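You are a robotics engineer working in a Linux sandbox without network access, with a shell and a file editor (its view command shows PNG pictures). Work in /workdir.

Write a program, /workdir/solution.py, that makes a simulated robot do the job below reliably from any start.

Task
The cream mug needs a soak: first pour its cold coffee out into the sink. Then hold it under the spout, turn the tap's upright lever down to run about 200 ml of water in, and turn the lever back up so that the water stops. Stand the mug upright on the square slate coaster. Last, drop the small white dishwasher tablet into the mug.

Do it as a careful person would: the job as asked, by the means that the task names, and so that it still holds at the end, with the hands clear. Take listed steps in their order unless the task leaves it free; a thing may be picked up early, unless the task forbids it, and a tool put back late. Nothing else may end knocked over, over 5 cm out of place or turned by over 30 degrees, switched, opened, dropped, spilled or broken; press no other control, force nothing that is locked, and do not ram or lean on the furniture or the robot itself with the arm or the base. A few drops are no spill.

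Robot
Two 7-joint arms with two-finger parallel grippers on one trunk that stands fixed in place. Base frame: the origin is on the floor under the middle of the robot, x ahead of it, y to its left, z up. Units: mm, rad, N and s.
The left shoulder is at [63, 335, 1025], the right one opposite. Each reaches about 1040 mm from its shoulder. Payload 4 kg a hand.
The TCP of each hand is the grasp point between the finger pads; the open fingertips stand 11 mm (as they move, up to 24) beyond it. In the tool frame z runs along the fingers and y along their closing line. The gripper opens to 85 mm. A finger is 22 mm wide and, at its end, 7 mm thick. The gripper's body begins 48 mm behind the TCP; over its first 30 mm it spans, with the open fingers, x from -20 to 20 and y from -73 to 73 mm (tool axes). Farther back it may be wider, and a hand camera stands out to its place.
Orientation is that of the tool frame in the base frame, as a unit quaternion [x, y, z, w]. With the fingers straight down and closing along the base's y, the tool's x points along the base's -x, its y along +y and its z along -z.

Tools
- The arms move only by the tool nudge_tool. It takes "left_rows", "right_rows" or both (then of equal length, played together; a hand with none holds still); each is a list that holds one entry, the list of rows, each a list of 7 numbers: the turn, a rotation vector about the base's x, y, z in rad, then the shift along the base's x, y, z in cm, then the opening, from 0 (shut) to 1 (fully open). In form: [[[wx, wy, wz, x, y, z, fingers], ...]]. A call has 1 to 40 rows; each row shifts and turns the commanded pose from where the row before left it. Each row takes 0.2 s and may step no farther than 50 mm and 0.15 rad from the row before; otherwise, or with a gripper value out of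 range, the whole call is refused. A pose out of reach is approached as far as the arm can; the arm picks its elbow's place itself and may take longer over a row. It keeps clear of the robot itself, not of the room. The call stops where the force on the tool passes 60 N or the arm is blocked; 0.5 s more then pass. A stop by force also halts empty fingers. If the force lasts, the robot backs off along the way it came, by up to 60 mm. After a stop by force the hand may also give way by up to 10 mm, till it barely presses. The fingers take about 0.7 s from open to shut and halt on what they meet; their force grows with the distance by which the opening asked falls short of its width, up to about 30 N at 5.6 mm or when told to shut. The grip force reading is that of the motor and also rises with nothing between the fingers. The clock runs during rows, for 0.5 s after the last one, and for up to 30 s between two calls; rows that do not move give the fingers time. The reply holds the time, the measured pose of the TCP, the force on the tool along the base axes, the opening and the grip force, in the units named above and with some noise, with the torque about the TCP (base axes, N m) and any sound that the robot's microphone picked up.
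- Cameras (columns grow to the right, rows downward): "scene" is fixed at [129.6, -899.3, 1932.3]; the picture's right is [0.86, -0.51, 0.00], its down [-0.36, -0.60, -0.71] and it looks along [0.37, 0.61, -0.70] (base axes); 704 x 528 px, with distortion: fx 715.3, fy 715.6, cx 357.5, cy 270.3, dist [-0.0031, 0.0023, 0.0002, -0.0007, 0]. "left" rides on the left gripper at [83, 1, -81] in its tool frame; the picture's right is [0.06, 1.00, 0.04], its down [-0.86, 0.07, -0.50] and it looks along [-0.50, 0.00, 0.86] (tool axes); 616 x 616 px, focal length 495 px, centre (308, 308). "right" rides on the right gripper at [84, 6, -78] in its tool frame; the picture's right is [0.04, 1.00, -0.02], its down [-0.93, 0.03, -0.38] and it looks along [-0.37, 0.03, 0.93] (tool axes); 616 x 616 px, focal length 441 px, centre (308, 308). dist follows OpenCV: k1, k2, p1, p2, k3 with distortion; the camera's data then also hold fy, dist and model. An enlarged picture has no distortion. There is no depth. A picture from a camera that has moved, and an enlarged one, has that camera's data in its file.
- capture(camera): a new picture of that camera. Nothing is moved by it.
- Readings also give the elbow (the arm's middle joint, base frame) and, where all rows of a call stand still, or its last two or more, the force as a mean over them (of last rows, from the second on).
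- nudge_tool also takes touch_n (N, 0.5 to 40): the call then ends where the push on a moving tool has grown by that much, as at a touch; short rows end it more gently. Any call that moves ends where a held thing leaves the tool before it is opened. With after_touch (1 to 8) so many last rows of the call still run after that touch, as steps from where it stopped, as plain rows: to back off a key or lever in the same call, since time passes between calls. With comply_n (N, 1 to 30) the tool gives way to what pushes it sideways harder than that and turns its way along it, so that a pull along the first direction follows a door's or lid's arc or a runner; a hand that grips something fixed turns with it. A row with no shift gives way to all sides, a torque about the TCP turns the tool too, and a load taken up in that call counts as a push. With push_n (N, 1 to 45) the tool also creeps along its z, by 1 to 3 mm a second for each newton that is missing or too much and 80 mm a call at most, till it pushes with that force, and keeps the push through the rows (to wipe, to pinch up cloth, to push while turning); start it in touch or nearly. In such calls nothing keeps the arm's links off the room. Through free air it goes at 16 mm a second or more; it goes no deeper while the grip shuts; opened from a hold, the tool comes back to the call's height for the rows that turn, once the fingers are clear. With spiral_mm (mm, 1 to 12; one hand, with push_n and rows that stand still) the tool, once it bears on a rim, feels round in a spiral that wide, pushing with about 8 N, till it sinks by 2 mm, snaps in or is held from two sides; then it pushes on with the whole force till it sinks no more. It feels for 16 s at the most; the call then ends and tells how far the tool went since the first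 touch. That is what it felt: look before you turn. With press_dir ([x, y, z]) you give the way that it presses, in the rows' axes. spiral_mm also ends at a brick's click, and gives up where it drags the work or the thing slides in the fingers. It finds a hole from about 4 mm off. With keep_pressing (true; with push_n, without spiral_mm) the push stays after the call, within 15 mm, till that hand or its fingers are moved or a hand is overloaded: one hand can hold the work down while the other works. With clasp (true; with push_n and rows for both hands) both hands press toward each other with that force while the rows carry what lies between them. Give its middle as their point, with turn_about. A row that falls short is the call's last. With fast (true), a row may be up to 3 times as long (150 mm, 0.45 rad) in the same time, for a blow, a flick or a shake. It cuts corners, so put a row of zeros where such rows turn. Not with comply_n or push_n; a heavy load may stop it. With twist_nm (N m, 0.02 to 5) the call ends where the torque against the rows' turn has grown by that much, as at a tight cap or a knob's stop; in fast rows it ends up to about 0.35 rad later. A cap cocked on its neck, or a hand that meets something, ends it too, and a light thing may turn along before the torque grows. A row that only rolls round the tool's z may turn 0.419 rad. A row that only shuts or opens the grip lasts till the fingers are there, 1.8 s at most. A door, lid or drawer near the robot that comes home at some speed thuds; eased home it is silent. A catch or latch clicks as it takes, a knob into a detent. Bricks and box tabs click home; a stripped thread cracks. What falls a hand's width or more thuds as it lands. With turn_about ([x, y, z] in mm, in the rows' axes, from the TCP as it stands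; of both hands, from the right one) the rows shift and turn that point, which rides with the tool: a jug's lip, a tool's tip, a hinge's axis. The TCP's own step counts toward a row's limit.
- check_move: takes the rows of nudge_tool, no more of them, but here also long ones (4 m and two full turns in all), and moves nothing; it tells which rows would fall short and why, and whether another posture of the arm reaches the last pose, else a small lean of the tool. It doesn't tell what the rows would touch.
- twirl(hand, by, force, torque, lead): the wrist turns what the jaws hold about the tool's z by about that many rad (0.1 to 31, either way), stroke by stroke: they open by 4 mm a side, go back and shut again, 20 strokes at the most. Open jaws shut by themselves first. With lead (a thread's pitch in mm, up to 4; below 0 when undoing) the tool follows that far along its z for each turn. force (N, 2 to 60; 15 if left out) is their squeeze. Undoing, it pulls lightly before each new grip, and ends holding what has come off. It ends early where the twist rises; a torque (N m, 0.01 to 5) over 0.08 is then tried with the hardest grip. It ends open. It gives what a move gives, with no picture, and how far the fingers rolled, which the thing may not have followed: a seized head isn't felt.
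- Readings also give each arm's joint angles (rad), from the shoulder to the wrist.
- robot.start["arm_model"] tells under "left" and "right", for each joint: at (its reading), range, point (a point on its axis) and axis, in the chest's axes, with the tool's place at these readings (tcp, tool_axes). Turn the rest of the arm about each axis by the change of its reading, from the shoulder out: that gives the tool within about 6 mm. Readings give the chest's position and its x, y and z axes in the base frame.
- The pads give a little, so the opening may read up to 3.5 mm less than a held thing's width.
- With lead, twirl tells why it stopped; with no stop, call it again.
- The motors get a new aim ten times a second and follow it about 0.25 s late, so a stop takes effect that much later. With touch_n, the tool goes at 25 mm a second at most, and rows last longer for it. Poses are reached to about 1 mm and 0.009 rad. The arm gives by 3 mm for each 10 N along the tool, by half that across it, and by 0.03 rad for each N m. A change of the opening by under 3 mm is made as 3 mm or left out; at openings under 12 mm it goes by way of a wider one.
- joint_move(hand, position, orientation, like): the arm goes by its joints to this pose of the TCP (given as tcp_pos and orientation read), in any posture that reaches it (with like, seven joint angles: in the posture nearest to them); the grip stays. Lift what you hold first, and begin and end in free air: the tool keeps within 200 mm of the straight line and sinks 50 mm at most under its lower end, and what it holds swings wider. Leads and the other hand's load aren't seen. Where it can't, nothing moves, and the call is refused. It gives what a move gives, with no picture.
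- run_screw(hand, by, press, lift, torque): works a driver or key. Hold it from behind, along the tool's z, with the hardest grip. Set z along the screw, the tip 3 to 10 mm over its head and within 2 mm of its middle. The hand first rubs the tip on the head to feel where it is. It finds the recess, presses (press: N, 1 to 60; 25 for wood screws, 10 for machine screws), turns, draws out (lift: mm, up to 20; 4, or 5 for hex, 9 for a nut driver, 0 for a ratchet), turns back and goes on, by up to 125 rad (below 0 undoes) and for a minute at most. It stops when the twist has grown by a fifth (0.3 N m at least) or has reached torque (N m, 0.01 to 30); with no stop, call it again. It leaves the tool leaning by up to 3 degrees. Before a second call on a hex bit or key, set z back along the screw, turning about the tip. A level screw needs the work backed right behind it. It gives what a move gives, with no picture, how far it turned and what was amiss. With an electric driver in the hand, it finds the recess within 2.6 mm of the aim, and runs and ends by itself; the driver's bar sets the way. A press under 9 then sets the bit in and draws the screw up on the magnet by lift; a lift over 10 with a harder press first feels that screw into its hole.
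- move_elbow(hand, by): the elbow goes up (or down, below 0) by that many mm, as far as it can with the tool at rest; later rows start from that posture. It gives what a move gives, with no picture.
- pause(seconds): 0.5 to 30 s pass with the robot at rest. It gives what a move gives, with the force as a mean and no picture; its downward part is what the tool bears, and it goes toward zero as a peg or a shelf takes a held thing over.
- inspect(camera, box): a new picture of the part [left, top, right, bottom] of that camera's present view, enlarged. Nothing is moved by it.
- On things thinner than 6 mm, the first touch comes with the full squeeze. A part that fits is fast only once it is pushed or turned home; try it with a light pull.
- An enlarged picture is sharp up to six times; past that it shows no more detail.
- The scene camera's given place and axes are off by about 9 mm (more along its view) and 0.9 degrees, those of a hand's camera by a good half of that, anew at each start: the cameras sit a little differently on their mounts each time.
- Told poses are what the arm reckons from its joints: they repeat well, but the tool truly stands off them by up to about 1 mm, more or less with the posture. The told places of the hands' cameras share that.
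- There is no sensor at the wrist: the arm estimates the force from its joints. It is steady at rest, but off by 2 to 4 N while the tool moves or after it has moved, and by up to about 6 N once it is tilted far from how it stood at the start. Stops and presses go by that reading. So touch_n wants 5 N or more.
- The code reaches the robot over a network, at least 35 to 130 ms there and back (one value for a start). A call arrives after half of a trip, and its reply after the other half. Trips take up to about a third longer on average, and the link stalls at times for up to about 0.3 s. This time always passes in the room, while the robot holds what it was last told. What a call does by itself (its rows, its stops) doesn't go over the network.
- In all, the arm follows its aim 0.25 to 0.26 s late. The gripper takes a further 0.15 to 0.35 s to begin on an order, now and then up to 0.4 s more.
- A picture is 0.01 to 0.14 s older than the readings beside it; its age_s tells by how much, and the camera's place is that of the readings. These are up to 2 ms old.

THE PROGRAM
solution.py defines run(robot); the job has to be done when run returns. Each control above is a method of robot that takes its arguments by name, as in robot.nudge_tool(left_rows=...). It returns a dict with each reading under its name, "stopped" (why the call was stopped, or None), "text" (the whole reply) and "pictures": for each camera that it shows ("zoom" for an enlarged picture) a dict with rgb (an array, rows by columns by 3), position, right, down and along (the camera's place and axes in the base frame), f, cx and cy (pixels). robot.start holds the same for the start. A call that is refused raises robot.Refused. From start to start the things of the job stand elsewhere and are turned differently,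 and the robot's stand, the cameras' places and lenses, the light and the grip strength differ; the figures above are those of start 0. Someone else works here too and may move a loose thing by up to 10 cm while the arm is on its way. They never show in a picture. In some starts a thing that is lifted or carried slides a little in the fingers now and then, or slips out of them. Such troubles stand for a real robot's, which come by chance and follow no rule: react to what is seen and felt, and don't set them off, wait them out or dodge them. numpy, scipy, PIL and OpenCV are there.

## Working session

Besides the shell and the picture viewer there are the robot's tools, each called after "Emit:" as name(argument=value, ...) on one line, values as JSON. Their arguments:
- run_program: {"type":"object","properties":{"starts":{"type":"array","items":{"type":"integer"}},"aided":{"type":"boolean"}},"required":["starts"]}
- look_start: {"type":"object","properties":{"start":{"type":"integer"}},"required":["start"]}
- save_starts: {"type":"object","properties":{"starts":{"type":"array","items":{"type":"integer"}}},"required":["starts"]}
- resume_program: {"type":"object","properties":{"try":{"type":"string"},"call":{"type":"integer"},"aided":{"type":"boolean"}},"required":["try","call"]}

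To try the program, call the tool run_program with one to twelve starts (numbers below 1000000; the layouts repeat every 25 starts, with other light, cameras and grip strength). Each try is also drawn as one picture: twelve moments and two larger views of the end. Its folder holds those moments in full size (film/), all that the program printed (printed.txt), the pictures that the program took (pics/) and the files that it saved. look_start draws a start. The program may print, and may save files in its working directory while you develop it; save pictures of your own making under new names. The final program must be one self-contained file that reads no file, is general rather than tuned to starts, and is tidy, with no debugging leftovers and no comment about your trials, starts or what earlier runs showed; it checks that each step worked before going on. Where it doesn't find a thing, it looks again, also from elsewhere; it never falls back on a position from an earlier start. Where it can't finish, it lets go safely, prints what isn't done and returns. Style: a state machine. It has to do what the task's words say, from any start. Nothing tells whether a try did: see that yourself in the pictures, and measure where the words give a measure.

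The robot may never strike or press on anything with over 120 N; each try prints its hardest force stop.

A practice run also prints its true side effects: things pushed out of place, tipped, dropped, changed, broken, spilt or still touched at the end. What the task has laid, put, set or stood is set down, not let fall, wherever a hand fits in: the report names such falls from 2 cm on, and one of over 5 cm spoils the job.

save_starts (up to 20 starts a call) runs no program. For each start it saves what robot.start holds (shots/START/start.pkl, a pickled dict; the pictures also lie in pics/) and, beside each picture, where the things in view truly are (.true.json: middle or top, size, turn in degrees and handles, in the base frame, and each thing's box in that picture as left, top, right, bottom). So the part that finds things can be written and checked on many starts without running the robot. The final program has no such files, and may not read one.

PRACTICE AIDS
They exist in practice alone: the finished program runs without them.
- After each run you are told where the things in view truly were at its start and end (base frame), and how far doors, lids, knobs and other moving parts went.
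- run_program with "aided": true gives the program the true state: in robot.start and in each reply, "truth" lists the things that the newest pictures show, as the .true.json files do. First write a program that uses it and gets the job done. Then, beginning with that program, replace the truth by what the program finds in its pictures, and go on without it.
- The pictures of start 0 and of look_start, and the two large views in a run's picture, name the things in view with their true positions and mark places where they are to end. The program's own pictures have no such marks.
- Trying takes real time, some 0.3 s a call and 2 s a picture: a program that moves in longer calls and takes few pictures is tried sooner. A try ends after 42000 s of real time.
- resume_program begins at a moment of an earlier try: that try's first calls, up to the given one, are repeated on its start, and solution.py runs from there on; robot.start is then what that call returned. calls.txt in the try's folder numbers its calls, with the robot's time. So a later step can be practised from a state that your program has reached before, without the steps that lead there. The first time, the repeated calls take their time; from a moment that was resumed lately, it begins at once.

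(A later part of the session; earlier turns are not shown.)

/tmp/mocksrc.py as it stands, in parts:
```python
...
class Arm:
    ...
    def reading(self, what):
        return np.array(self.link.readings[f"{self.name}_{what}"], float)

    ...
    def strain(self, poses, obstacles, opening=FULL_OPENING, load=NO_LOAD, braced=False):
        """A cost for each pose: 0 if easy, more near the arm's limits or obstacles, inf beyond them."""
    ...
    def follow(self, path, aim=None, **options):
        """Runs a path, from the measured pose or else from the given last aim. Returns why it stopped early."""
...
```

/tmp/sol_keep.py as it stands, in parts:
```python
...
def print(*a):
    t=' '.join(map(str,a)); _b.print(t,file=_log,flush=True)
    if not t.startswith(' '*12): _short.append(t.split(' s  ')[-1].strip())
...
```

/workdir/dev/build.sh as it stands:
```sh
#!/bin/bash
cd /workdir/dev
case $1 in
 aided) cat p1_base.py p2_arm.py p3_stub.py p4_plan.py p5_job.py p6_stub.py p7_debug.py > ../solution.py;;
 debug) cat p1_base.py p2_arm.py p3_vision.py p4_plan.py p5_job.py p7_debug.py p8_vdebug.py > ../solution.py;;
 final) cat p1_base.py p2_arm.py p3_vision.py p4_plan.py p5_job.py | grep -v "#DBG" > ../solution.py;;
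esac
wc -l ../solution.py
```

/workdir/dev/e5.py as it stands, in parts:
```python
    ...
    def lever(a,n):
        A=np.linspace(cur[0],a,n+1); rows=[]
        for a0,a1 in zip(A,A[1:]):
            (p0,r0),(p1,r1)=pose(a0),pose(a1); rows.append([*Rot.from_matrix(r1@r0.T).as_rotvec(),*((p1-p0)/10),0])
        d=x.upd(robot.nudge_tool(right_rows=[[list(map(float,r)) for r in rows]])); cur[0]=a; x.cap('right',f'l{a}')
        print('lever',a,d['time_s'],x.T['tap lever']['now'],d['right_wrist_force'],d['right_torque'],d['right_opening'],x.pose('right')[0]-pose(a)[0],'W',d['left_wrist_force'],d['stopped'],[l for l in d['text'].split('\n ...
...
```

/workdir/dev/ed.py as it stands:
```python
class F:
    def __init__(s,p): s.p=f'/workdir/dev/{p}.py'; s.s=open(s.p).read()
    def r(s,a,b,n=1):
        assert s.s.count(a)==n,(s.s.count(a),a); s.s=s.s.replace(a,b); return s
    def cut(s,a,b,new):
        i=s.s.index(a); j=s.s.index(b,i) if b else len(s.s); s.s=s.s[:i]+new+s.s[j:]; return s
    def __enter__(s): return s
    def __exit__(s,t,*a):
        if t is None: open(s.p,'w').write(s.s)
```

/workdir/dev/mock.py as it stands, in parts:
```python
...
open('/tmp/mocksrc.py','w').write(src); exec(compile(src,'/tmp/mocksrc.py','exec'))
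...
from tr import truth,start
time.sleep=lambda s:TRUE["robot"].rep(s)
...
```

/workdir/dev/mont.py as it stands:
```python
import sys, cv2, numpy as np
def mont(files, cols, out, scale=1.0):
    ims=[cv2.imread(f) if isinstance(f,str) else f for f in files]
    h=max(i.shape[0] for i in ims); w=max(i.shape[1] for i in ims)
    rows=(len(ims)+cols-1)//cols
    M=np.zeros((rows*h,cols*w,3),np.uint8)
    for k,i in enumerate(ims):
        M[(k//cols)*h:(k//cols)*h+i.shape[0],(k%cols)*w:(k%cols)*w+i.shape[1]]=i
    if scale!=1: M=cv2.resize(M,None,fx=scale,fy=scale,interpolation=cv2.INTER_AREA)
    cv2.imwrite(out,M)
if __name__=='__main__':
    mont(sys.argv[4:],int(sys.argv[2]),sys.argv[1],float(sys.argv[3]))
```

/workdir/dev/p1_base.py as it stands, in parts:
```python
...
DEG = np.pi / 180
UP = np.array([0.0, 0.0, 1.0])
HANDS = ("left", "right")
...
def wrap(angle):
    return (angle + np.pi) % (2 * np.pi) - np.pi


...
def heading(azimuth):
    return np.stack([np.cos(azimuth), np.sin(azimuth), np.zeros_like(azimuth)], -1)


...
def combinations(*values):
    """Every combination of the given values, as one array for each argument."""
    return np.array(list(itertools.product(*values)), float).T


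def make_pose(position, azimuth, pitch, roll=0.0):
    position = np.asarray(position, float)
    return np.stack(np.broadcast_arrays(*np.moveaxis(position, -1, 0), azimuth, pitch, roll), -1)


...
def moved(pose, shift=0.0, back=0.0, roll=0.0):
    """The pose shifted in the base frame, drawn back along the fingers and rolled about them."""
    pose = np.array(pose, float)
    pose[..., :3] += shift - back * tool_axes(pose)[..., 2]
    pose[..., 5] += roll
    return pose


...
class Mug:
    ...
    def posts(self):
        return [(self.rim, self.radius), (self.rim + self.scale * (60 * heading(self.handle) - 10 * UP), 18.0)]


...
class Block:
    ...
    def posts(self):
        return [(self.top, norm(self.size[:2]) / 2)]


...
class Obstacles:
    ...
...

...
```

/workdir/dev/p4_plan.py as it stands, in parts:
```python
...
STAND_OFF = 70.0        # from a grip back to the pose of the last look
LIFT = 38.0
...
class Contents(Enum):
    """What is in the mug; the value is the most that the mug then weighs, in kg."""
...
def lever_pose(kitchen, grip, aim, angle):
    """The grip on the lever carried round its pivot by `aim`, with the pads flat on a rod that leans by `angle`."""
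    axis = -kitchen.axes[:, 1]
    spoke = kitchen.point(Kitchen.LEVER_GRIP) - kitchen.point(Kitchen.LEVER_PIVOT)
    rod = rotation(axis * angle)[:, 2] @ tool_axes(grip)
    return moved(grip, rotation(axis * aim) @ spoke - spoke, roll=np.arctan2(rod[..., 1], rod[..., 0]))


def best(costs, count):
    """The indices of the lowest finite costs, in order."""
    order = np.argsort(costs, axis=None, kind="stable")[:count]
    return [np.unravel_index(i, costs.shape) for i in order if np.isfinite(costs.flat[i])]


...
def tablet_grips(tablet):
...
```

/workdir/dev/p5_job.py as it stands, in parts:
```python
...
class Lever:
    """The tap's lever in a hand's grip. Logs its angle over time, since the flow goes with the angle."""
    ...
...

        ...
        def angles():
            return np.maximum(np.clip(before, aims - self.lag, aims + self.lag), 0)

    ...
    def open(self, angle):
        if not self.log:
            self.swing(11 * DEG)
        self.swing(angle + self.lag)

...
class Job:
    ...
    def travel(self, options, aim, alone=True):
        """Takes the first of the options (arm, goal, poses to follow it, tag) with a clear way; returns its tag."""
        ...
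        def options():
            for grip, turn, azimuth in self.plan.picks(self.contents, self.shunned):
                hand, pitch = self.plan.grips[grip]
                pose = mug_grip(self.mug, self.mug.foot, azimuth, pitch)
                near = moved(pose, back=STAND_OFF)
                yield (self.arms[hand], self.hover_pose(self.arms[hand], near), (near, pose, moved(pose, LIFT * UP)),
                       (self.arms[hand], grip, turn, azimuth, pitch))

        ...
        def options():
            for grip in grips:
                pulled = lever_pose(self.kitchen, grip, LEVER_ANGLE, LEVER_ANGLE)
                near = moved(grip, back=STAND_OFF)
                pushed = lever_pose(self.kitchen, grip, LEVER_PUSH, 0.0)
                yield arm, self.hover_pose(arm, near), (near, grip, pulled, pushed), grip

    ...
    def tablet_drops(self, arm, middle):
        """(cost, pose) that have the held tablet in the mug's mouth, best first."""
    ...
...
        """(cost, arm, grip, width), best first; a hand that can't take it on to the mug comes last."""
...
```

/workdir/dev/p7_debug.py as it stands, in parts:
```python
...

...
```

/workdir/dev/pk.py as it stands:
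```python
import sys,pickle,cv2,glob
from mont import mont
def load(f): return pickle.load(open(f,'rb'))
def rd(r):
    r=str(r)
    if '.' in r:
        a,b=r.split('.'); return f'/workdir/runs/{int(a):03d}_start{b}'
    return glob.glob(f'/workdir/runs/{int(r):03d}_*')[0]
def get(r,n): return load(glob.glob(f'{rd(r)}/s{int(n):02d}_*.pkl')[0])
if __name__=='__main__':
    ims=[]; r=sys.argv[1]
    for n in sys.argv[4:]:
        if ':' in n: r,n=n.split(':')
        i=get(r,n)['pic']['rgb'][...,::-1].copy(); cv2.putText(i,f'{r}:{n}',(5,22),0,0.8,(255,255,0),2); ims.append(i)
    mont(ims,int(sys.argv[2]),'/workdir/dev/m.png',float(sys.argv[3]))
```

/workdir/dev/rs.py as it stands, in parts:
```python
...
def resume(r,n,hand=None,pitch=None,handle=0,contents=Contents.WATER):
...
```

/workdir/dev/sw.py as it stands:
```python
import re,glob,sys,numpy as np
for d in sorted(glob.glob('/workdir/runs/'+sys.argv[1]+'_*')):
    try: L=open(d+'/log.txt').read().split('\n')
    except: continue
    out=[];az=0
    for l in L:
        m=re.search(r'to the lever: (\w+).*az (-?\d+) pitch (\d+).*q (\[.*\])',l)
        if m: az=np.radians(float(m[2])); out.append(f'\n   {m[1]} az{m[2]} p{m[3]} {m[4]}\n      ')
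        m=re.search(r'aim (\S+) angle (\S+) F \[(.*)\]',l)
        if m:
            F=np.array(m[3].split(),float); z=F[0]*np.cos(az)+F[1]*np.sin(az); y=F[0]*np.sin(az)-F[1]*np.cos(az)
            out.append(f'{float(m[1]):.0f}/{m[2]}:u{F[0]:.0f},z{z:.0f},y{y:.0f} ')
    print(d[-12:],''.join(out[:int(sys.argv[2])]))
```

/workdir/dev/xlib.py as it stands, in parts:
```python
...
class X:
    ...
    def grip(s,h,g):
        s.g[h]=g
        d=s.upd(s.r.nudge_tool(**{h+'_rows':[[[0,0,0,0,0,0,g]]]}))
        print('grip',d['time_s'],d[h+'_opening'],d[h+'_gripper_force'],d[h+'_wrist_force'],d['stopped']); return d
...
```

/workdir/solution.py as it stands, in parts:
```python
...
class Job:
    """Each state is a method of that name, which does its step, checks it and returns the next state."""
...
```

```bash
cd /workdir/dev && cat > e2.py <<'EOF'
from ed import F
with F('p1_base') as f:
    f.r("(233.0, -64.5, 138.0)","(233.0, -64.5, 146.0)")
with F('p5_job') as f:
    f.r('''        self.aim = self.lag = 0.0
''','''        self.aim, self.lag = 0.0, 3 * DEG
''')
    f.r('''    def swing(self, aim):
''','''    def hand_pose(self, aim, angle):
        """The arm is soft across its reach. Aiming off that way puts the load on a pad's face, not on its friction."""
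        bearing = self.arm.bearing(self.grip)
        most = np.interp(wrap(self.grip[3] - bearing) / DEG, (27, 55), (22, 0))
        push = np.clip((angle - aim) / (4 * DEG), -1, 1)
        return moved(lever_pose(self.kitchen, self.grip, aim, angle), push * most * heading(bearing - np.pi / 2))

    def swing(self, aim):
''')
    f.r("[lever_pose(self.kitchen, self.grip, *pair) for pair in zip(aims, angles())]","[self.hand_pose(*pair) for pair in zip(aims, angles())]")
    f.r('''            if self.angle < DEG and before - self.angle < 0.1 * step and self.force > max(self.drag + 20, 34):
                return
''','''            is_pressed = self.force > max(self.drag + 20, 34) or self.angle - self.aim > self.lag + 8 * DEG
            if self.angle < DEG and before - self.angle < 0.1 * step and is_pressed:
                return

    def ease(self):
        """Takes most of the push off the upright lever. A part stays, so that nothing draws it back."""
        eased = moved(self.aimed, 0.6 * (self.arm.tcp - self.aimed[:3]) * (1, 1, 0))
        self.arm.follow([np.array([(self.aimed + eased) / 2, eased])], aim=self.aimed)
        self.aim, self.aimed, ahead = self.angle, eased, heading(self.grip[3])
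        self.grip = moved(self.grip, (self.arm.tcp - self.grip[:3]) @ ahead * ahead)
''')
    f.r('''        """Turns the lever up against its stop. A part of the push stays, so that nothing draws it back."""
''','''        """Turns the lever up against its stop."""
''')
    f.r("return self.swing(self.aim + 0.6 * (self.angle - self.aim))","return self.ease()")
    f.r('''        """Shuts the tap if it may be running."""
''','''        """Shuts the tap if it may be running; the water then has to be gauged anew."""
        if self.tap_hand and self.contents is Contents.WATER:
            self.contents = Contents.NOTHING
''')
    f.cut('''        grips, widths = tablet_grips(tablet)
        obstacles, picks''','''    def pick_tablet''','''        grips, widths, skews = tablet_grips(tablet)
        obstacles, picks = self.obstacles(without=[self.tablet]), []
        obstacles.posts += [(top - 3 * UP, radius) for top, radius in self.coaster.posts()]
        for arm in (self.arms[hand] for hand in hands):
            onward = min((cost for cost, _ in self.tablet_drops(arm, np.array([0, 0, 18.0]))), default=10.0)
            # Low things are covered generously, and the hand feels its way, so at need it may come closer to them.
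            costs = np.min([np.max([arm.strain(poses, obstacles.trimmed(trim), 62.0) + trim / 3 for poses in (
                grips, moved(grips, back=STAND_OFF), moved(grips, LIFT * UP))], 0) for trim in (0, 8, 16, 24)], 0)
            costs += onward + 0.5 * np.cos(grips[:, 4]) + widths / 60 + (skews / (12 * DEG)) ** 2
            picks += [(costs[i], arm, grips[i], widths[i]) for i, in best(costs, 8)]
        return sorted(picks, key=lambda pick: pick[0])

''')
    f.r("for _, arm, grip, _ in self.tablet_picks(self.tablet):","for _, arm, grip, width in self.tablet_picks():")
    f.r("(near, grip, moved(grip, LIFT * UP)), (arm, grip)","(near, grip, moved(grip, LIFT * UP)), (arm, grip, width)")
    f.r('''arm, grip = self.travel(options(), "to the tablet")''','''arm, grip, width = self.travel(options(), "to the tablet")''')
    f.r('''            grips, widths = tablet_grips(self.tablet)
            same = np.argmin(np.abs(wrap(grips[:, 3:5] - grip[3:5])).sum(1))
''','''            grips, widths, _ = tablet_grips(self.tablet)
            same = np.argmin(np.abs(wrap(grips[:, 3:5] - grip[3:5])).sum(1) + np.abs(widths - width) / 30)
''')
    f.r("if abs(held - width) > 6:","if not min(self.tablet.size[:2]) - 6 < held < width + 6:")
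    f.r("def tablet_picks(self, tablet, hands=HANDS):","def tablet_picks(self):")
    f.r("tablet_grips(tablet)","tablet_grips(self.tablet)")
    f.r("for arm in (self.arms[hand] for hand in hands):\n            onward","for arm in self.arms.values():\n            onward")
with F('p4_plan') as f:
    f.cut("def tablet_grips","def views",'''def tablet_grips(tablet):
    """Poses that pinch the tablet with the tips just off the worktop, the widths that they meet, and their skews."""
    quarter, skew, pitch = combinations(np.arange(4) * np.pi / 2, np.array([0, -12, 12, -24, 24]) * DEG,
                                        np.array([90, 75, 60, 45, 32]) * DEG)
    azimuth = tablet.yaw + quarter + skew
    lowest = 23.5 * np.sin(pitch) + 10 * np.cos(pitch)
    ahead = 13 * np.cos(pitch) - 4 * np.sin(2 * pitch)
    places = tablet.top + UP * (lowest + 3.5 - tablet.size[2])[:, None] - ahead[:, None] * heading(azimuth)
    return make_pose(places, azimuth, pitch), np.abs(heading(quarter + skew + np.pi / 2)) @ tablet.size, skew


''')
with F('p1_base') as f:
    f.r('''    def gap(self, balls):
''','''    def trimmed(self, by):
        """The same, with so much taken off the low posts all round."""
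        return replace(self, posts=[(top - by * UP, radius - by) if top[2] < self.kitchen.top + 50 else (top, radius)
                                    for top, radius in self.posts])

    def gap(self, balls):
''')
EOF
python3 e2.py && sed -i 's/J.tablet_picks(J.tablet)/J.tablet_picks()/' mc.py && sed -i 's/d\[2\]+85/d[2]+93/' mock.py && python3 - <<'EOF'
s=open('/workdir/dev/p7_debug.py').read()
if '_ease' not in s:
    s+='''
_es=Lever.ease
def _ease(s):
    _es(s); print(f'            swing t {s.arm.link.clock} ease aim 0 angle {s.angle/DEG:.1f} F {(s.arm.reading("wrist_force")-s.idle_force)@s.kitchen.axes} w {s.arm.opening}')
Lever.ease=_ease
'''
    open('/workdir/dev/p7_debug.py','w').write(s)
s=open('/workdir/dev/mock.py').read()
if 'hand_pose' not in s:
    s=s.replace("from tr import truth,start","Lever.hand_pose=lambda s,aim,angle:lever_pose(s.kitchen,s.grip,aim,angle)\nfrom tr import truth,start")
    open('/workdir/dev/mock.py','w').write(s)
EOF
export OMP_NUM_THREADS=1; python3 mc.py tablet "range(25)"; cat > t1.py <<'EOF'
from rs import *
m,J=resume('23.105',51); k=J.kitchen; t=time.time()
for c,a,p,w in J.tablet_picks(): print(round(c,1),a.name,round(wrap(p[3]-k.yaw)/DEG),round(p[4]/DEG),round(w))
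print(time.time()-t)
EOF
python3 t1.py; ./build.sh debug; ./mk2.sh "range(25)" | cut -c1-150
```

```text
16 [(0, 95, 54, -481, 0), (30, 55, 6, -453, 0), (330, 95, 41, -528, 0)]
24 [(300, 95, -28, -584, 0), (330, 95, 5, -550, 0)]
tablet 5 of 495
5.4 right -1 45 37
7.7 right -1 32 37
8.6 right -13 45 41
8.9 right -13 32 41
8.9 right 11 32 41
11.6 right -25 45 44
11.9 right -25 32 44
14.3 right -67 32 39
0.035921573638916016
2556 ../solution.py
0 yaw 1 t 253 cpu 11 picks 3 jm 4 br 0 M 3071 gap 27 short 0 water 184 right az 40 pitch 0   The job is done. []
1 yaw -1 t 251 cpu 10 picks 3 jm 4 br 1 M 3204 gap 11 short 0 water 183 right az 40 pitch 0   The job is done. []
2 yaw -2 t 254 cpu 15 picks 3 jm 5 br 0 M 3066 gap 28 short 0 water 182 right az 43 pitch 0   The job is done. []
3 yaw 6 t 253 cpu 8 picks 3 jm 5 br 0 M 3263 gap 27 short 0 water 182 right az 28 pitch 0   The job is done. []
4 yaw 2 t 316 cpu 18 picks 4 jm 6 br 0 M 3245 gap 27 short 1 water 184 right az 37 pitch 0   The job is done. []
5 yaw 40 t 293 cpu 15 picks 3 jm 5 br 1 M 3205 gap 19 short 0 water 202 left az 40 pitch 0  STAND The job is done. []
6 yaw 43 t 263 cpu 9 picks 3 jm 3 br 0 M 2878 gap 28 short 0 water 201 left az 40 pitch 0  STAND The job is done. []
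7 yaw 47 t 332 cpu 12 picks 4 jm 5 br 1 M 2953 gap 16 short 0 water 202 left az 31 pitch 0  STAND The job is done. []
8 yaw 7 t 237 cpu 10 picks 3 jm 5 br 0 M 3266 gap 27 short 0 water 184 right az 31 pitch 0   The job is done. []
9 yaw 43 t 263 cpu 6 picks 3 jm 3 br 0 M 2876 gap 24 short 0 water 201 left az 40 pitch 0  STAND The job is done. []
10 yaw -2 t 315 cpu 20 picks 4 jm 5 br 0 M 3021 gap 27 short 0 water 182 right az 43 pitch 0   The job is done. []
11 yaw 49 t 321 cpu 17 picks 3 jm 6 br 1 M 2853 gap 26 short 0 water 201 left az 43 pitch 0  STAND The job is done. []
12 yaw -38 t 255 cpu 13 picks 3 jm 4 br 1 M 2329 gap 26 short 0 water 200 right az 43 pitch 0  STAND The job is done. []
13 yaw -5 t 274 cpu 15 picks 3 jm 5 br 1 M 3050 gap 6 short 0 water 182 right az 43 pitch 0   The job is done. []
14 yaw 1 t 269 cpu 16 picks 3 jm 7 br 0 M 3097 gap 27 short 0 water 182 right az 40 pitch 0   The job is done. []
15 yaw 6 t 243 cpu 7 picks 3 jm 4 br 0 M 3253 gap 27 short 0 water 182 right az 31 pitch 0   The job is done. []
16 yaw 41 t 302 cpu 12 picks 3 jm 5 br 0 M 2982 gap 24 short 0 water 201 left az 34 pitch 5  STAND The job is done. []
17 yaw 1 t 258 cpu 13 picks 3 jm 4 br 0 M 3232 gap 22 short 0 water 184 right az 37 pitch 0   The job is done. []
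18 yaw 5 t 246 cpu 13 picks 3 jm 3 br 1 M 3198 gap 18 short 0 water 182 right az 34 pitch 0   The job is done. []
19 yaw 3 t 315 cpu 21 picks 4 jm 5 br 0 M 3098 gap 14 short 0 water 184 right az 43 pitch 0   The job is done. []
20 yaw -7 t 280 cpu 16 picks 3 jm 7 br 0 M 3038 gap 22 short 0 water 183 right az 46 pitch 0   The job is done. []
21 yaw 5 t 293 cpu 18 picks 4 jm 4 br 0 M 3118 gap 26 short 0 water 184 right az 40 pitch 0   The job is done. []
22 yaw 1 t 321 cpu 22 picks 4 jm 5 br 0 M 3016 gap 26 short 0 water 184 right az 43 pitch 0   The job is done. []
23 yaw 52 t 303 cpu 15 picks 3 jm 5 br 0 M 2605 gap 8 short 0 water 202 left az 43 pitch 5  STAND The job is done. ['found no clear way over the mug']
24 yaw 43 t 302 cpu 11 picks 3 jm 4 br 0 M 3125 gap 24 short 0 water 202 left az 34 pitch 0  STAND The job is done. []
```

```bash
cd /workdir/dev && python3 - <<'EOF'
from ed import F
with F('p4_plan') as f:
    f.r("np.array([0, -12, 12, -24, 24]) * DEG,","np.arange(-36, 37, 12) * DEG,")
EOF
export OMP_NUM_THREADS=1; python3 mc.py tablet "range(25)"; ./build.sh debug; cat >> ../solution.py <<'EOF'
_tg=tablet_grips
def tablet_grips(t):
    g,w,s=_tg(t); want=24 if int(t.yaw*3)%2 else 36
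    return g,w,np.where(np.abs(np.abs(s)/DEG-want)<1,0,30*DEG)
_lt=Job.let_tablet_go
def _ltg(s,gap):
    print('            tablet width',s.tablet_hold[0].opening); _lt(s,gap)
Job.let_tablet_go=_ltg
EOF
```

```text
16 [(0, 95, 54, -481, 0), (330, 95, 41, -528, 0)]
24 [(300, 95, -28, -584, 0)]
tablet 3 of 495
2556 ../solution.py
```

Emit:
run_program(starts=[122,115,125,126,127,128])

```text
start 122: the program ran to its end; ended at 447 s after 205 calls; force stops 0; side effects: none; picture: runs/024_start122/film.png
truly, at the start (base frame, mm): mug middle [574.0, -516.0, 933.0], turned -173.0 degrees; sink bowl middle [745.0, 26.0, 733.0], turned -89.0 degrees; slate coaster middle [896.0, -330.0, 889.0], turned -127.0 degrees; dishwasher tablet middle [563.0, -292.0, 894.0], turned -48.0 degrees; dishwasher power button middle [464.0, -416.0, 752.0], slid to -0.0 (shut 0.0, open 2.0); dishwasher program dial middle [455.0, -475.0, 757.0], turned to 0.0 degrees (shut 0.0, open 240.0)
truly, at the end (base frame, mm): mug middle [908.0, -341.0, 938.0], turned -36.0 degrees; sink bowl middle [745.0, 26.0, 733.0], turned -89.0 degrees; slate coaster middle [895.0, -330.0, 889.0], turned -127.0 degrees; dishwasher tablet middle [894.0, -332.0, 907.0], turned -79.0 degrees; dishwasher tablet tray middle [535.0, -745.0, 896.0], turned -80.0 degrees
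truly, parts that move: dishwasher power button slides from 0 (shut) to 2 (open) mm: -0 at the start, -0 to -0 on the way, -0 at the end; dishwasher program dial turns from 0 (shut) to 240 (open) degrees: 0 at the start, 0 to 0 on the way, 0 at the end; tap spout turns from 0 (shut) to 60 (open) degrees: 0 at the start, 0 to 0 on the way, 0 at the end; kettle lid turns from 0 (shut) to 82 (open) degrees: -0 at the start, -0 to -0 on the way, -0 at the end; kettle switch turns from 0 (shut) to 14 (open) degrees: -0 at the start, -0 to -0 on the way, -0 at the end; tap lever turns from 0 (shut) to 40 (open) degrees: 0 at the start, 0 to 14.4 on the way, 0 at the end; soap pump slides from 0 (shut) to 14 (open) mm: -0 at the start, -0 to -0 on the way, -0 at the end
447s SURVEY; PICK_MUG; CARRY_MUG; SET_DOWN; PICK_MUG; CARRY_MUG; POUR; CARRY_MUG; FILL; the mug holds 0 ml; the mug holds 198 ml; CARRY_MUG; SET_DOWN; PICK_MUG; CARRY_MUG; SET_DOWN; CHECK_MUG; PICK_TABLET; the tablet is not where it was seen before; PICK_TABLET; the fingers shut to 0 mm, which is not the tablet's width; RECOVER; CHECK_MUG; PICK_TABLET; the tablet is not where it was seen before; PICK_TABLET; DROP_TABLET; the right arm stopped: stopped in row 6 (right hand): the held thing left the tool; the commanded pose is now the measured one; RECOVER; CHECK_MUG; PICK_TABLET; DROP_TABLET; CHECK_MUG; The job is done.

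start 115: the program ran to its end; ended at 439 s after 208 calls; force stops 1, the hardest at 60 N; side effects: none; picture: runs/024_start115/film.png
truly, at the start (base frame, mm): mug middle [563.0, -206.0, 964.0], turned -35.0 degrees; sink bowl middle [768.0, 95.0, 759.0], turned -84.0 degrees; slate coaster middle [830.0, -343.0, 920.0], turned 87.0 degrees; dishwasher tablet middle [644.0, -437.0, 925.0], turned 107.0 degrees
truly, at the end (base frame, mm): mug middle [842.0, -347.0, 970.0], turned -22.0 degrees; sink bowl middle [768.0, 95.0, 759.0], turned -84.0 degrees; slate coaster middle [830.0, -343.0, 920.0], turned 87.0 degrees; dishwasher tablet tray middle [600.0, -715.0, 927.0], turned -97.0 degrees
truly, parts that move: soap pump slides from 0 (shut) to 14 (open) mm: -0 at the start, -0 to -0 on the way, -0 at the end; tap spout turns from 0 (shut) to 60 (open) degrees: 0 at the start, 0 to 0 on the way, -0 at the end; kettle lid turns from 0 (shut) to 82 (open) degrees: -0 at the start, -0 to -0 on the way, -0 at the end; dishwasher program dial turns from 0 (shut) to 240 (open) degrees: 0 at the start, 0 to 0 on the way, 0 at the end; tap lever turns from 0 (shut) to 40 (open) degrees: 0 at the start, 0 to 14.2 on the way, -0 at the end; kettle switch turns from 0 (shut) to 14 (open) degrees: -0 at the start, -0 to -0 on the way, -0 at the end
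438s SURVEY; PICK_MUG; CARRY_MUG; POUR; CARRY_MUG; FILL; the mug holds 0 ml; the mug holds 192 ml; CARRY_MUG; SET_DOWN; PICK_MUG; CARRY_MUG; SET_DOWN; CHECK_MUG; PICK_TABLET; DROP_TABLET; the right arm stopped: stopped in row 10 (right hand): the held thing left the tool; the commanded pose is now the measured one; RECOVER; CHECK_MUG; PICK_TABLET; DROP_TABLET; the right arm stopped: stopped in row 11 (right hand): the held thing left the tool; the commanded pose is now the measured one; RECOVER; CHECK_MUG; PICK_TABLET; DROP_TABLET; the right arm stopped: stopped in row 9 (right hand): the held thing left the tool; the commanded pose is now the measured one; RECOVER; CHECK_MUG; PICK_TABLET; DROP_TABLET; the right arm stopped: stopped in row 7 (right hand): the held thing left the tool; the commanded pose is now the measured one; RECOVER; CHECK_MUG; PICK_TABLET; DROP_TABLET; CHECK_MUG; The job is done.

start 125: the program ran to its end; ended at 472 s after 210 calls; force stops 0; side effects: spilled 33 ml or g; coaster was pushed out of place; something was spilt; picture: runs/024_start125/film.png
truly, at the start (base frame, mm): mug middle [538.0, -272.0, 937.0], turned -64.0 degrees; sink bowl middle [758.0, 3.0, 735.0], turned -89.0 degrees; slate coaster middle [690.0, -335.0, 893.0], turned -96.0 degrees; dishwasher tablet middle [610.0, -476.0, 898.0], turned -59.0 degrees
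truly, at the end (base frame, mm): mug middle [714.0, -295.0, 943.0], turned -43.0 degrees; sink bowl middle [758.0, 3.0, 735.0], turned -89.0 degrees; slate coaster middle [701.0, -284.0, 893.0], turned -121.0 degrees; dishwasher tablet tray middle [542.0, -782.0, 900.0], turned -116.0 degrees
truly, parts that move: tap spout turns from 0 (shut) to 60 (open) degrees: 0 at the start, 0 to 0 on the way, -0 at the end; kettle lid turns from 0 (shut) to 82 (open) degrees: -0 at the start, -0 to -0 on the way, -0 at the end; kettle switch turns from 0 (shut) to 14 (open) degrees: -0 at the start, -0 to -0 on the way, -0 at the end; tap lever turns from 0 (shut) to 40 (open) degrees: 0 at the start, 0 to 14.3 on the way, 0 at the end; soap pump slides from 0 (shut) to 14 (open) mm: -0 at the start, -0 to -0 on the way, -0 at the end; toaster lever slides from 0 (shut) to 75 (open) mm: -0 at the start, -0 to -0 on the way, -0 at the end; toaster browning dial turns from 0 (shut) to 250 (open) degrees: 100 at the start, 100 to 100 on the way, 100 at the end
472s SURVEY; PICK_MUG; CARRY_MUG; POUR; CARRY_MUG; FILL; the mug holds 0 ml; the mug holds 190 ml; CARRY_MUG; SET_DOWN; PICK_MUG; CARRY_MUG; SET_DOWN; CHECK_MUG; PICK_TABLET; DROP_TABLET; CHECK_MUG; the tablet is not to be seen; RECOVER; CHECK_MUG; PICK_MUG; CARRY_MUG; SET_DOWN; CHECK_MUG; The job is done.

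start 126: the program ran to its end; ended at 495 s after 222 calls; force stops 0; side effects: none; picture: runs/024_start126/film.png
truly, at the start (base frame, mm): mug middle [694.0, -255.0, 936.0], turned -61.0 degrees; sink bowl middle [783.0, 24.0, 737.0], turned -91.0 degrees; slate coaster middle [950.0, -292.0, 893.0], turned -51.0 degrees; dishwasher tablet middle [556.0, -531.0, 898.0], turned -102.0 degrees
truly, at the end (base frame, mm): mug middle [956.0, -285.0, 942.0], turned -5.0 degrees; sink bowl middle [783.0, 24.0, 737.0], turned -91.0 degrees; slate coaster middle [950.0, -293.0, 893.0], turned -51.0 degrees; dishwasher tablet tray middle [551.0, -748.0, 900.0], turned -90.0 degrees
truly, parts that move: tap spout turns from 0 (shut) to 60 (open) degrees: 0 at the start, 0 to 0 on the way, -0 at the end; kettle lid turns from 0 (shut) to 82 (open) degrees: -0 at the start, -0 to -0 on the way, -0 at the end; tap lever turns from 0 (shut) to 40 (open) degrees: 0 at the start, 0 to 14.7 on the way, 0 at the end; kettle switch turns from 0 (shut) to 14 (open) degrees: -0 at the start, -0 to -0 on the way, -0 at the end
495s SURVEY; PICK_MUG; CARRY_MUG; POUR; SET_DOWN; PICK_MUG; CARRY_MUG; POUR; CARRY_MUG; FILL; the mug holds 0 ml; the mug holds 193 ml; the lever is not quite upright; RECOVER; CARRY_MUG; FILL; the mug holds 193 ml; CARRY_MUG; SET_DOWN; PICK_MUG; CARRY_MUG; SET_DOWN; CHECK_MUG; PICK_TABLET; the fingers shut to 0 mm, which is not the tablet's width; RECOVER; CHECK_MUG; PICK_TABLET; the tablet is not where it was seen before; PICK_TABLET; DROP_TABLET; CHECK_MUG; The job is done.

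start 127: the program ran to its end; ended at 385 s after 171 calls; force stops 0; side effects: none; picture: runs/024_start127/film.png
truly, at the start (base frame, mm): mug middle [562.0, -211.0, 984.0], turned -89.0 degrees; sink bowl middle [752.0, 37.0, 774.0], turned -92.0 degrees; slate coaster middle [731.0, -429.0, 937.0], turned -123.0 degrees; dishwasher tablet middle [557.0, -542.0, 943.0], turned 71.0 degrees
truly, at the end (base frame, mm): mug middle [746.0, -434.0, 989.0], turned -17.0 degrees; sink bowl middle [752.0, 37.0, 774.0], turned -92.0 degrees; slate coaster middle [729.0, -429.0, 938.0], turned -123.0 degrees; dishwasher tablet tray middle [501.0, -771.0, 945.0], turned -118.0 degrees
truly, parts that move: tap spout turns from 0 (shut) to 60 (open) degrees: 0 at the start, 0 to 0 on the way, -0 at the end; kettle switch turns from 0 (shut) to 14 (open) degrees: -0 at the start, -0 to -0 on the way, -0 at the end; tap lever turns from 0 (shut) to 40 (open) degrees: 0 at the start, 0 to 15.7 on the way, 0.7 at the end; kettle lid turns from 0 (shut) to 82 (open) degrees: -0 at the start, -0 to -0 on the way, -0 at the end
385s SURVEY; PICK_MUG; CARRY_MUG; POUR; CARRY_MUG; FILL; the mug holds 0 ml; the mug holds 207 ml; CARRY_MUG; SET_DOWN; PICK_MUG; the mug slid in the fingers; PICK_MUG; CARRY_MUG; SET_DOWN; CHECK_MUG; PICK_TABLET; DROP_TABLET; the right arm stopped: stopped in row 7 (right hand): the held thing left the tool; the commanded pose is now the measured one; RECOVER; CHECK_MUG; PICK_TABLET; DROP_TABLET; CHECK_MUG; The job is done.

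start 128: the program ran to its end; ended at 311 s after 144 calls; force stops 0; side effects: none; picture: runs/024_start128/film.png
truly, at the start (base frame, mm): mug middle [674.0, -147.0, 958.0], turned -59.0 degrees; sink bowl middle [761.0, 129.0, 752.0], turned -84.0 degrees; slate coaster middle [853.0, -277.0, 913.0], turned -152.0 degrees; dishwasher tablet middle [755.0, -477.0, 918.0], turned -136.0 degrees
truly, at the end (base frame, mm): mug middle [868.0, -287.0, 964.0], turned -29.0 degrees; sink bowl middle [761.0, 129.0, 752.0], turned -84.0 degrees; slate coaster middle [852.0, -277.0, 913.0], turned -152.0 degrees; dishwasher tablet tray middle [617.0, -677.0, 920.0], turned -100.0 degrees
truly, parts that move: tap spout turns from 0 (shut) to 60 (open) degrees: 0 at the start, 0 to 0 on the way, -0 at the end; tap lever turns from 0 (shut) to 40 (open) degrees: 0 at the start, 0 to 15.3 on the way, 0 at the end
311s SURVEY; PICK_MUG; CARRY_MUG; POUR; CARRY_MUG; FILL; the mug holds 0 ml; the mug holds 195 ml; CARRY_MUG; SET_DOWN; PICK_MUG; CARRY_MUG; SET_DOWN; CHECK_MUG; PICK_TABLET; DROP_TABLET; CHECK_MUG; The job is done.
```

```bash
cd /workdir && python3 dev/sw.py '024' 24; for s in 122 115 125 126 127 128; do echo == $s; grep "tablet width\|lever turn\|flow\|fingers shut" runs/024_start$s/log.txt | tr -s ' ' | tr '\n' ';'; echo; done; cut -c1-200 runs/024_start125/log.txt | sed -n '/PICK_TABLET/,$p' | head -70
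```

```text
024_start115 
   right az31 p0 [ 0.1  0.9 -0.2  1.3  0.7 -0.7 -0.4]
      11/5.9:u28,z21,y19 20/14.1:u29,z19,y25 -4/2.1:u-44,z-36,y-26 -0/-0.5:u-7,z-6,y-4 0/-0.5:u-8,z-7,y-4 
024_start122 
   right az43 p0 [-0.6  1.5 -1.5  1.4  0.  -0.   1.4]
      11/7.7:u13,z2,y16 18/13.9:u15,z3,y19 -2/3.5:u-21,z-14,y-16 -5/0.5:u-23,z-15,y-17 -8/-0.5:u-26,z-18,y-19 0/-0.2:u-6,z-5,y-4 
024_start125 
   right az43 p0 [-0.   0.9  0.1  1.3 -2.1  1.1  2.3]
      11/9.0:u12,z1,y17 17/14.7:u11,z2,y14 -0/4.3:u-20,z-13,y-16 -3/1.3:u-22,z-12,y-20 -6/-0.5:u-29,z-18,y-23 0/-0.3:u-9,z-6,y-7 
024_start126 
   right az40 p0 [-0.2  1.  -0.4  1.3  1.1 -0.8 -0.5]
      11/10.4:u14,z2,y19 16/15.9:u12,z7,y10 2/7.0:u-15,z-16,y-4 -1/4.0:u-15,z-13,y-8 -4/1.2:u-20,z-10,y-18 -7/-1.4:u-23,z-14,y-19 0/-0.8:u-3,z-1,y-3 
   right az40 p0 [-0.2  0.9 -0.3  1.3  1.1 -0.8 -0.6]
      -1/-0.1:u1,z0,y1 -3/-0.6:u-13,z-8,y-10 -5/-1.3:u-19,z-12,y-16 -7/-1.9:u-25,z-17,y-18 -9/-2.1:u-35,z-27,y-23 0/-1.5:u-8,z-7,y-3 
024_start127 
   right az43 p0 [ 0.   0.8  0.1  1.3 -2.1  1.   2.3]
      11/8.1:u16,z6,y17 18/15.3:u17,z7,y18 -0/4.4:u-25,z-16,y-20 -4/1.6:u-25,z-13,y-23 -6/-0.2:u-29,z-16,y-25 0/0.0:u-7,z-3,y-7 
024_start128 
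   right az28 p0 [ 0.4  0.9  0.3  1.4  0.5 -0.8 -0.6]
      11/9.9:u11,z5,y14 16/14.5:u9,z6,y8 0/3.9:u-18,z-16,y-8 -3/1.1:u-19,z-15,y-11 -6/-0.9:u-45,z-39,y-24 0/-0.4:u-10,z-7,y-7 
== 122
 flow 100 swept 2.087; . lever turn 0.4; the fingers shut to 0 mm, which is not the tablet's width; tablet width 0.0; tablet width 25.2;
== 115
 flow 98 swept 2.097; . lever turn 0.2; tablet width 0.0; tablet width 0.0; tablet width 7.9; tablet width 0.0; tablet width 40.8;
== 125
 flow 98 swept 2.090; . lever turn 0.0; tablet width 41.3;
== 126
 flow 90 swept 2.238; . lever turn 1.4; . lever turn 1.0; the fingers shut to 0 mm, which is not the tablet's width; tablet width 41.1;
== 127
 flow 99 swept 2.071; . lever turn 0.8; tablet width 0.0; tablet width 26.4;
== 128
 flow 108 swept 1.897; . lever turn -0.1; tablet width 26.0;
 268.4 s  PICK_TABLET
            to the tablet: right #0/11 at [-153. -487.  181.] az -5 pitch 90 err 0.7 q [ 0.2  0.8  1.3  0.9  2.3 -1.8 -2.5]
               . snap 46 right pick_tablet
               . tablet True [(21, 0.83, array([-153., -488.,   16.])), (13, 0.66, array([-146., -492.,   26.])), (11, 0.62, array([-138., -486.,   36.]))]
               . snap 47 right pick_tablet
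               . tablet True [(12, 0.65, array([-153., -489.,   16.])), (12, 0.64, array([-144., -492.,   26.])), (10, 0.61, array([-143., -490.,   36.]))]
 282.7 s  DROP_TABLET
            over the mug: right #0/10 at [ -76. -341.  147.] az -1 pitch 75 err 1.1 q [ 0.4  0.7  0.9  1.1  2.6 -1.3 -2.8]
               . snap 48 right drop_tablet-see_mug
               . snap 49 scene drop_tablet-see_mug
               . mug True [(35, 0.8, array([ -72., -343.,    6.])), (-20, 0.27, array([ -61., -332.,    5.]))]
            tablet width 41.3
 322.6 s  CHECK_MUG
            to a viewpoint: right #2/20 at [-174. -377.  203.] az 14 pitch 50 err 2.9 q [ 0.5  0.2  0.9  1.8  2.4 -0.7 -2.1]
               . snap 50 right check_mug-look_at
               . mug True [(-14, 0.23, array([ -92., -331.,    6.])), (-20, 0.14, array([ -99., -347.,    5.]))]
               . mug False [(2, 0.48, array([  -5.,  -75., -170.])), (2, 0.48, array([  29.,   -8., -170.]))]
            !! 333.2 nudge_tool heard: thud
            to a viewpoint: right #0/20 at [-235. -429.  315.] az 13 pitch 40 err 1.2 q [-0.5 -0.1  0.   1.8 -0.8  0.9  1.1]
               . snap 51 right check_mug-locate-scan-look_at
            to a viewpoint: right #0/20 at [-279. -355.  344.] az -1 pitch 60 err 1.2 q [-0.5 -0.1 -0.3  1.5 -0.1  1.2  0.1]
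               . snap 52 right check_mug-locate-scan-look_at
            to a viewpoint: right #0/20 at [-253. -518.  351.] az -20 pitch 50 err 1.2 q [-0.6 -0.1 -0.2  1.5 -0.1  1.   0.1]
               . snap 53 right check_mug-locate-scan-look_at
               . snap 54 scene check_mug-locate
               . mug False [(115, 0.88, array([ -88., -391.,    0.])), (3, 0.3, array([ 176., -836.,    0.]))]
               . coaster True [(5, 0.85, array([ -70., -348.,    6.])), (5, 0.85, array([ -70., -348.,    6.])), (-5, 0.26, array([ -74., -352.,    6.]))]
               . no lip
               . snap 55 scene check_mug-locate
               . tablet False [(1, 0.41, array([ 232., -318.,   16.])), (-1, 0.38, array([ 289., -358.,   16.])), (-1, 0.38, array([ 231., -321.,   36.])), (-1, 0.38, array([ 220., -306.,   26.]))]
            to a viewpoint: right #0/20 at [-235. -428.  313.] az 13 pitch 40 err 1.8 q [-0.5 -0.1  0.   1.8 -0.8  0.9  1.1]
               . snap 56 right check_mug-locate-scan-look_at
            to a viewpoint: right #0/20 at [-280. -355.  346.] az -1 pitch 60 err 0.4 q [-0.5 -0.1 -0.4  1.5 -0.1  1.2  0.1]
               . snap 57 right check_mug-locate-scan-look_at
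            to a viewpoint: right #0/20 at [-253. -517.  350.] az -20 pitch 50 err 0.3 q [-0.6 -0.1 -0.2  1.5 -0.1  1.   0.1]
               . snap 58 right check_mug-locate-scan-look_at
               . snap 59 scene check_mug-locate
               . tablet False [(-16, 0.39, array([-105., -309.,   27.])), (-20, 0.39, array([-105., -301.,   16.])), (-22, 0.34, array([-111., -300.,   36.])), (-25, 0.28, array([ 279., -385.,   26.])
            to a viewpoint: right #0/20 at [ -99. -347.  243.] az -20 pitch 40 err 0.7 q [-0.2  0.2 -0.4  1.7  1.   0.6 -1.2]
               . snap 60 right check_mug-locate-scan-look_at
            to a viewpoint: right #0/20 at [-298. -596.  273.] az 8 pitch 50 err 1.0 q [-1.3  0.1 -0.4  1.6 -0.6  1.1  1.2]
               . snap 61 right check_mug-locate-scan-look_at
            to a viewpoint: right #0/20 at [-251. -245.  273.] az -27 pitch 50 err 0.3 q [-1.6 -0.1 -1.9  1.7  0.5  1.  -1. ]
               . snap 62 right check_mug-locate-scan-look_at
               . snap 63 scene check_mug-locate
               . tablet False [(-11, 0.29, array([ 284., -381.,   26.])), (-15, 0.38, array([ 288., -358.,   16.])), (-18, 0.29, array([ 277., -356.,   36.])), (-26, 0.31, array([ 239., -315.,   26.])
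            to a viewpoint: right #0/20 at [-199.  -50.  260.] az 10 pitch 40 err 1.1 q [-1.7 -0.2 -2.2  1.7  0.3  0.5 -0.6]
               . snap 64 right check_mug-locate-scan-look_at
            to a viewpoint: right #0/20 at [-317.  285.  314.] az 19 pitch 40 err 0.5 q [-1.6 -0.7 -2.4  0.9  0.1  1.  -0.8]
               . snap 65 right check_mug-locate-scan-look_at
               . snap 66 scene check_mug-locate
               . tablet False [(0, 0.4, array([ 232., -319.,   16.])), (-1, 0.39, array([ 284., -359.,   26.])), (-1, 0.38, array([ 288., -357.,   16.])), (-1, 0.38, array([ 221., -314.,   36.]))]
          the tablet is not to be seen
 399.3 s  RECOVER
 411.8 s  CHECK_MUG
            to a viewpoint: right #0/20 at [-168. -391.  211.] az -5 pitch 60 err 1.0 q [-0.4  0.2 -0.4  1.6  0.1  0.8 -0.1]
               . snap 67 right check_mug-look_at
               . mug True [(25, 0.87, array([ -88., -392.,   -0.])), (-16, 0.21, array([ -65., -407.,   -0.]))]
               . coaster True [(-1, 0.17, array([ -64., -375.,    6.])), (-5, 0.27, array([ -38., -379.,    6.])), (-6, 0.25, array([ -88., -334.,    6.]))]
               . coaster False [(5, 0.77, array([ -59., -293.,    6.])), (0, 0.28, array([ 137., -517.,    6.])), (0, 0.13, array([ 139., -518.,    6.]))]
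               . inside 0.88 0.71 [ 0.2 -0.  -5. ] [-0. -0.] 179 0.24
 414.8 s  PICK_MUG
            to the mug: right #0/12 at [-204. -322.  187.] az -31 pitch 30 err 1.0 q [-0.3  0.3 -1.   2.1  1.6  1.1 -2.1]
               . snap 68 right pick_mug-see_mug
               . mug True [(32, 0.89, array([ -87., -392.,   -0.])), (-16, 0.23, array([-112., -370.,   -0.]))]
               . snap 69 right pick_mug-see_mug
               . mug True [(28, 0.85, array([ -87., -392.,   -1.])), (-18, 0.12, array([-112., -364.,   -1.]))]
               . snap 70 right pick_mug-watch_hold
               . inside 0.91 0.8 [0.  0.1 0.2] [ 0.2 -0.7] 176 0.29
               . snap 71 right pick_mug-watch_hold
```

```bash
cd /workdir/dev && python3 pk.py 24.125 2 1 48 50; grep -n "" ../runs/024_start125/calls.txt | sed -n 128,150p
```

```text
128:128 279.2 s nudge_tool
129:129 281.0 s nudge_tool
130:130 282.7 s nudge_tool
131:131 284.6 s move_elbow
132:132 289.9 s nudge_tool
133:133 295.6 s nudge_tool
134:134 297.2 s move_elbow
135:135 301.7 s nudge_tool
136:136 305.8 s nudge_tool
137:137 305.9 s capture
138:138 305.9 s capture
139:139 309.2 s nudge_tool
140:140 314.7 s nudge_tool
141:141 316.5 s nudge_tool
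142:142 322.6 s nudge_tool
143:143 326.4 s nudge_tool
144:144 327.1 s nudge_tool
145:145 327.1 s capture
146:146 333.2 s nudge_tool
147:147 352.8 s joint_move
148:148 356.4 s nudge_tool
149:149 356.4 s capture
150:150 359.2 s nudge_tool
```

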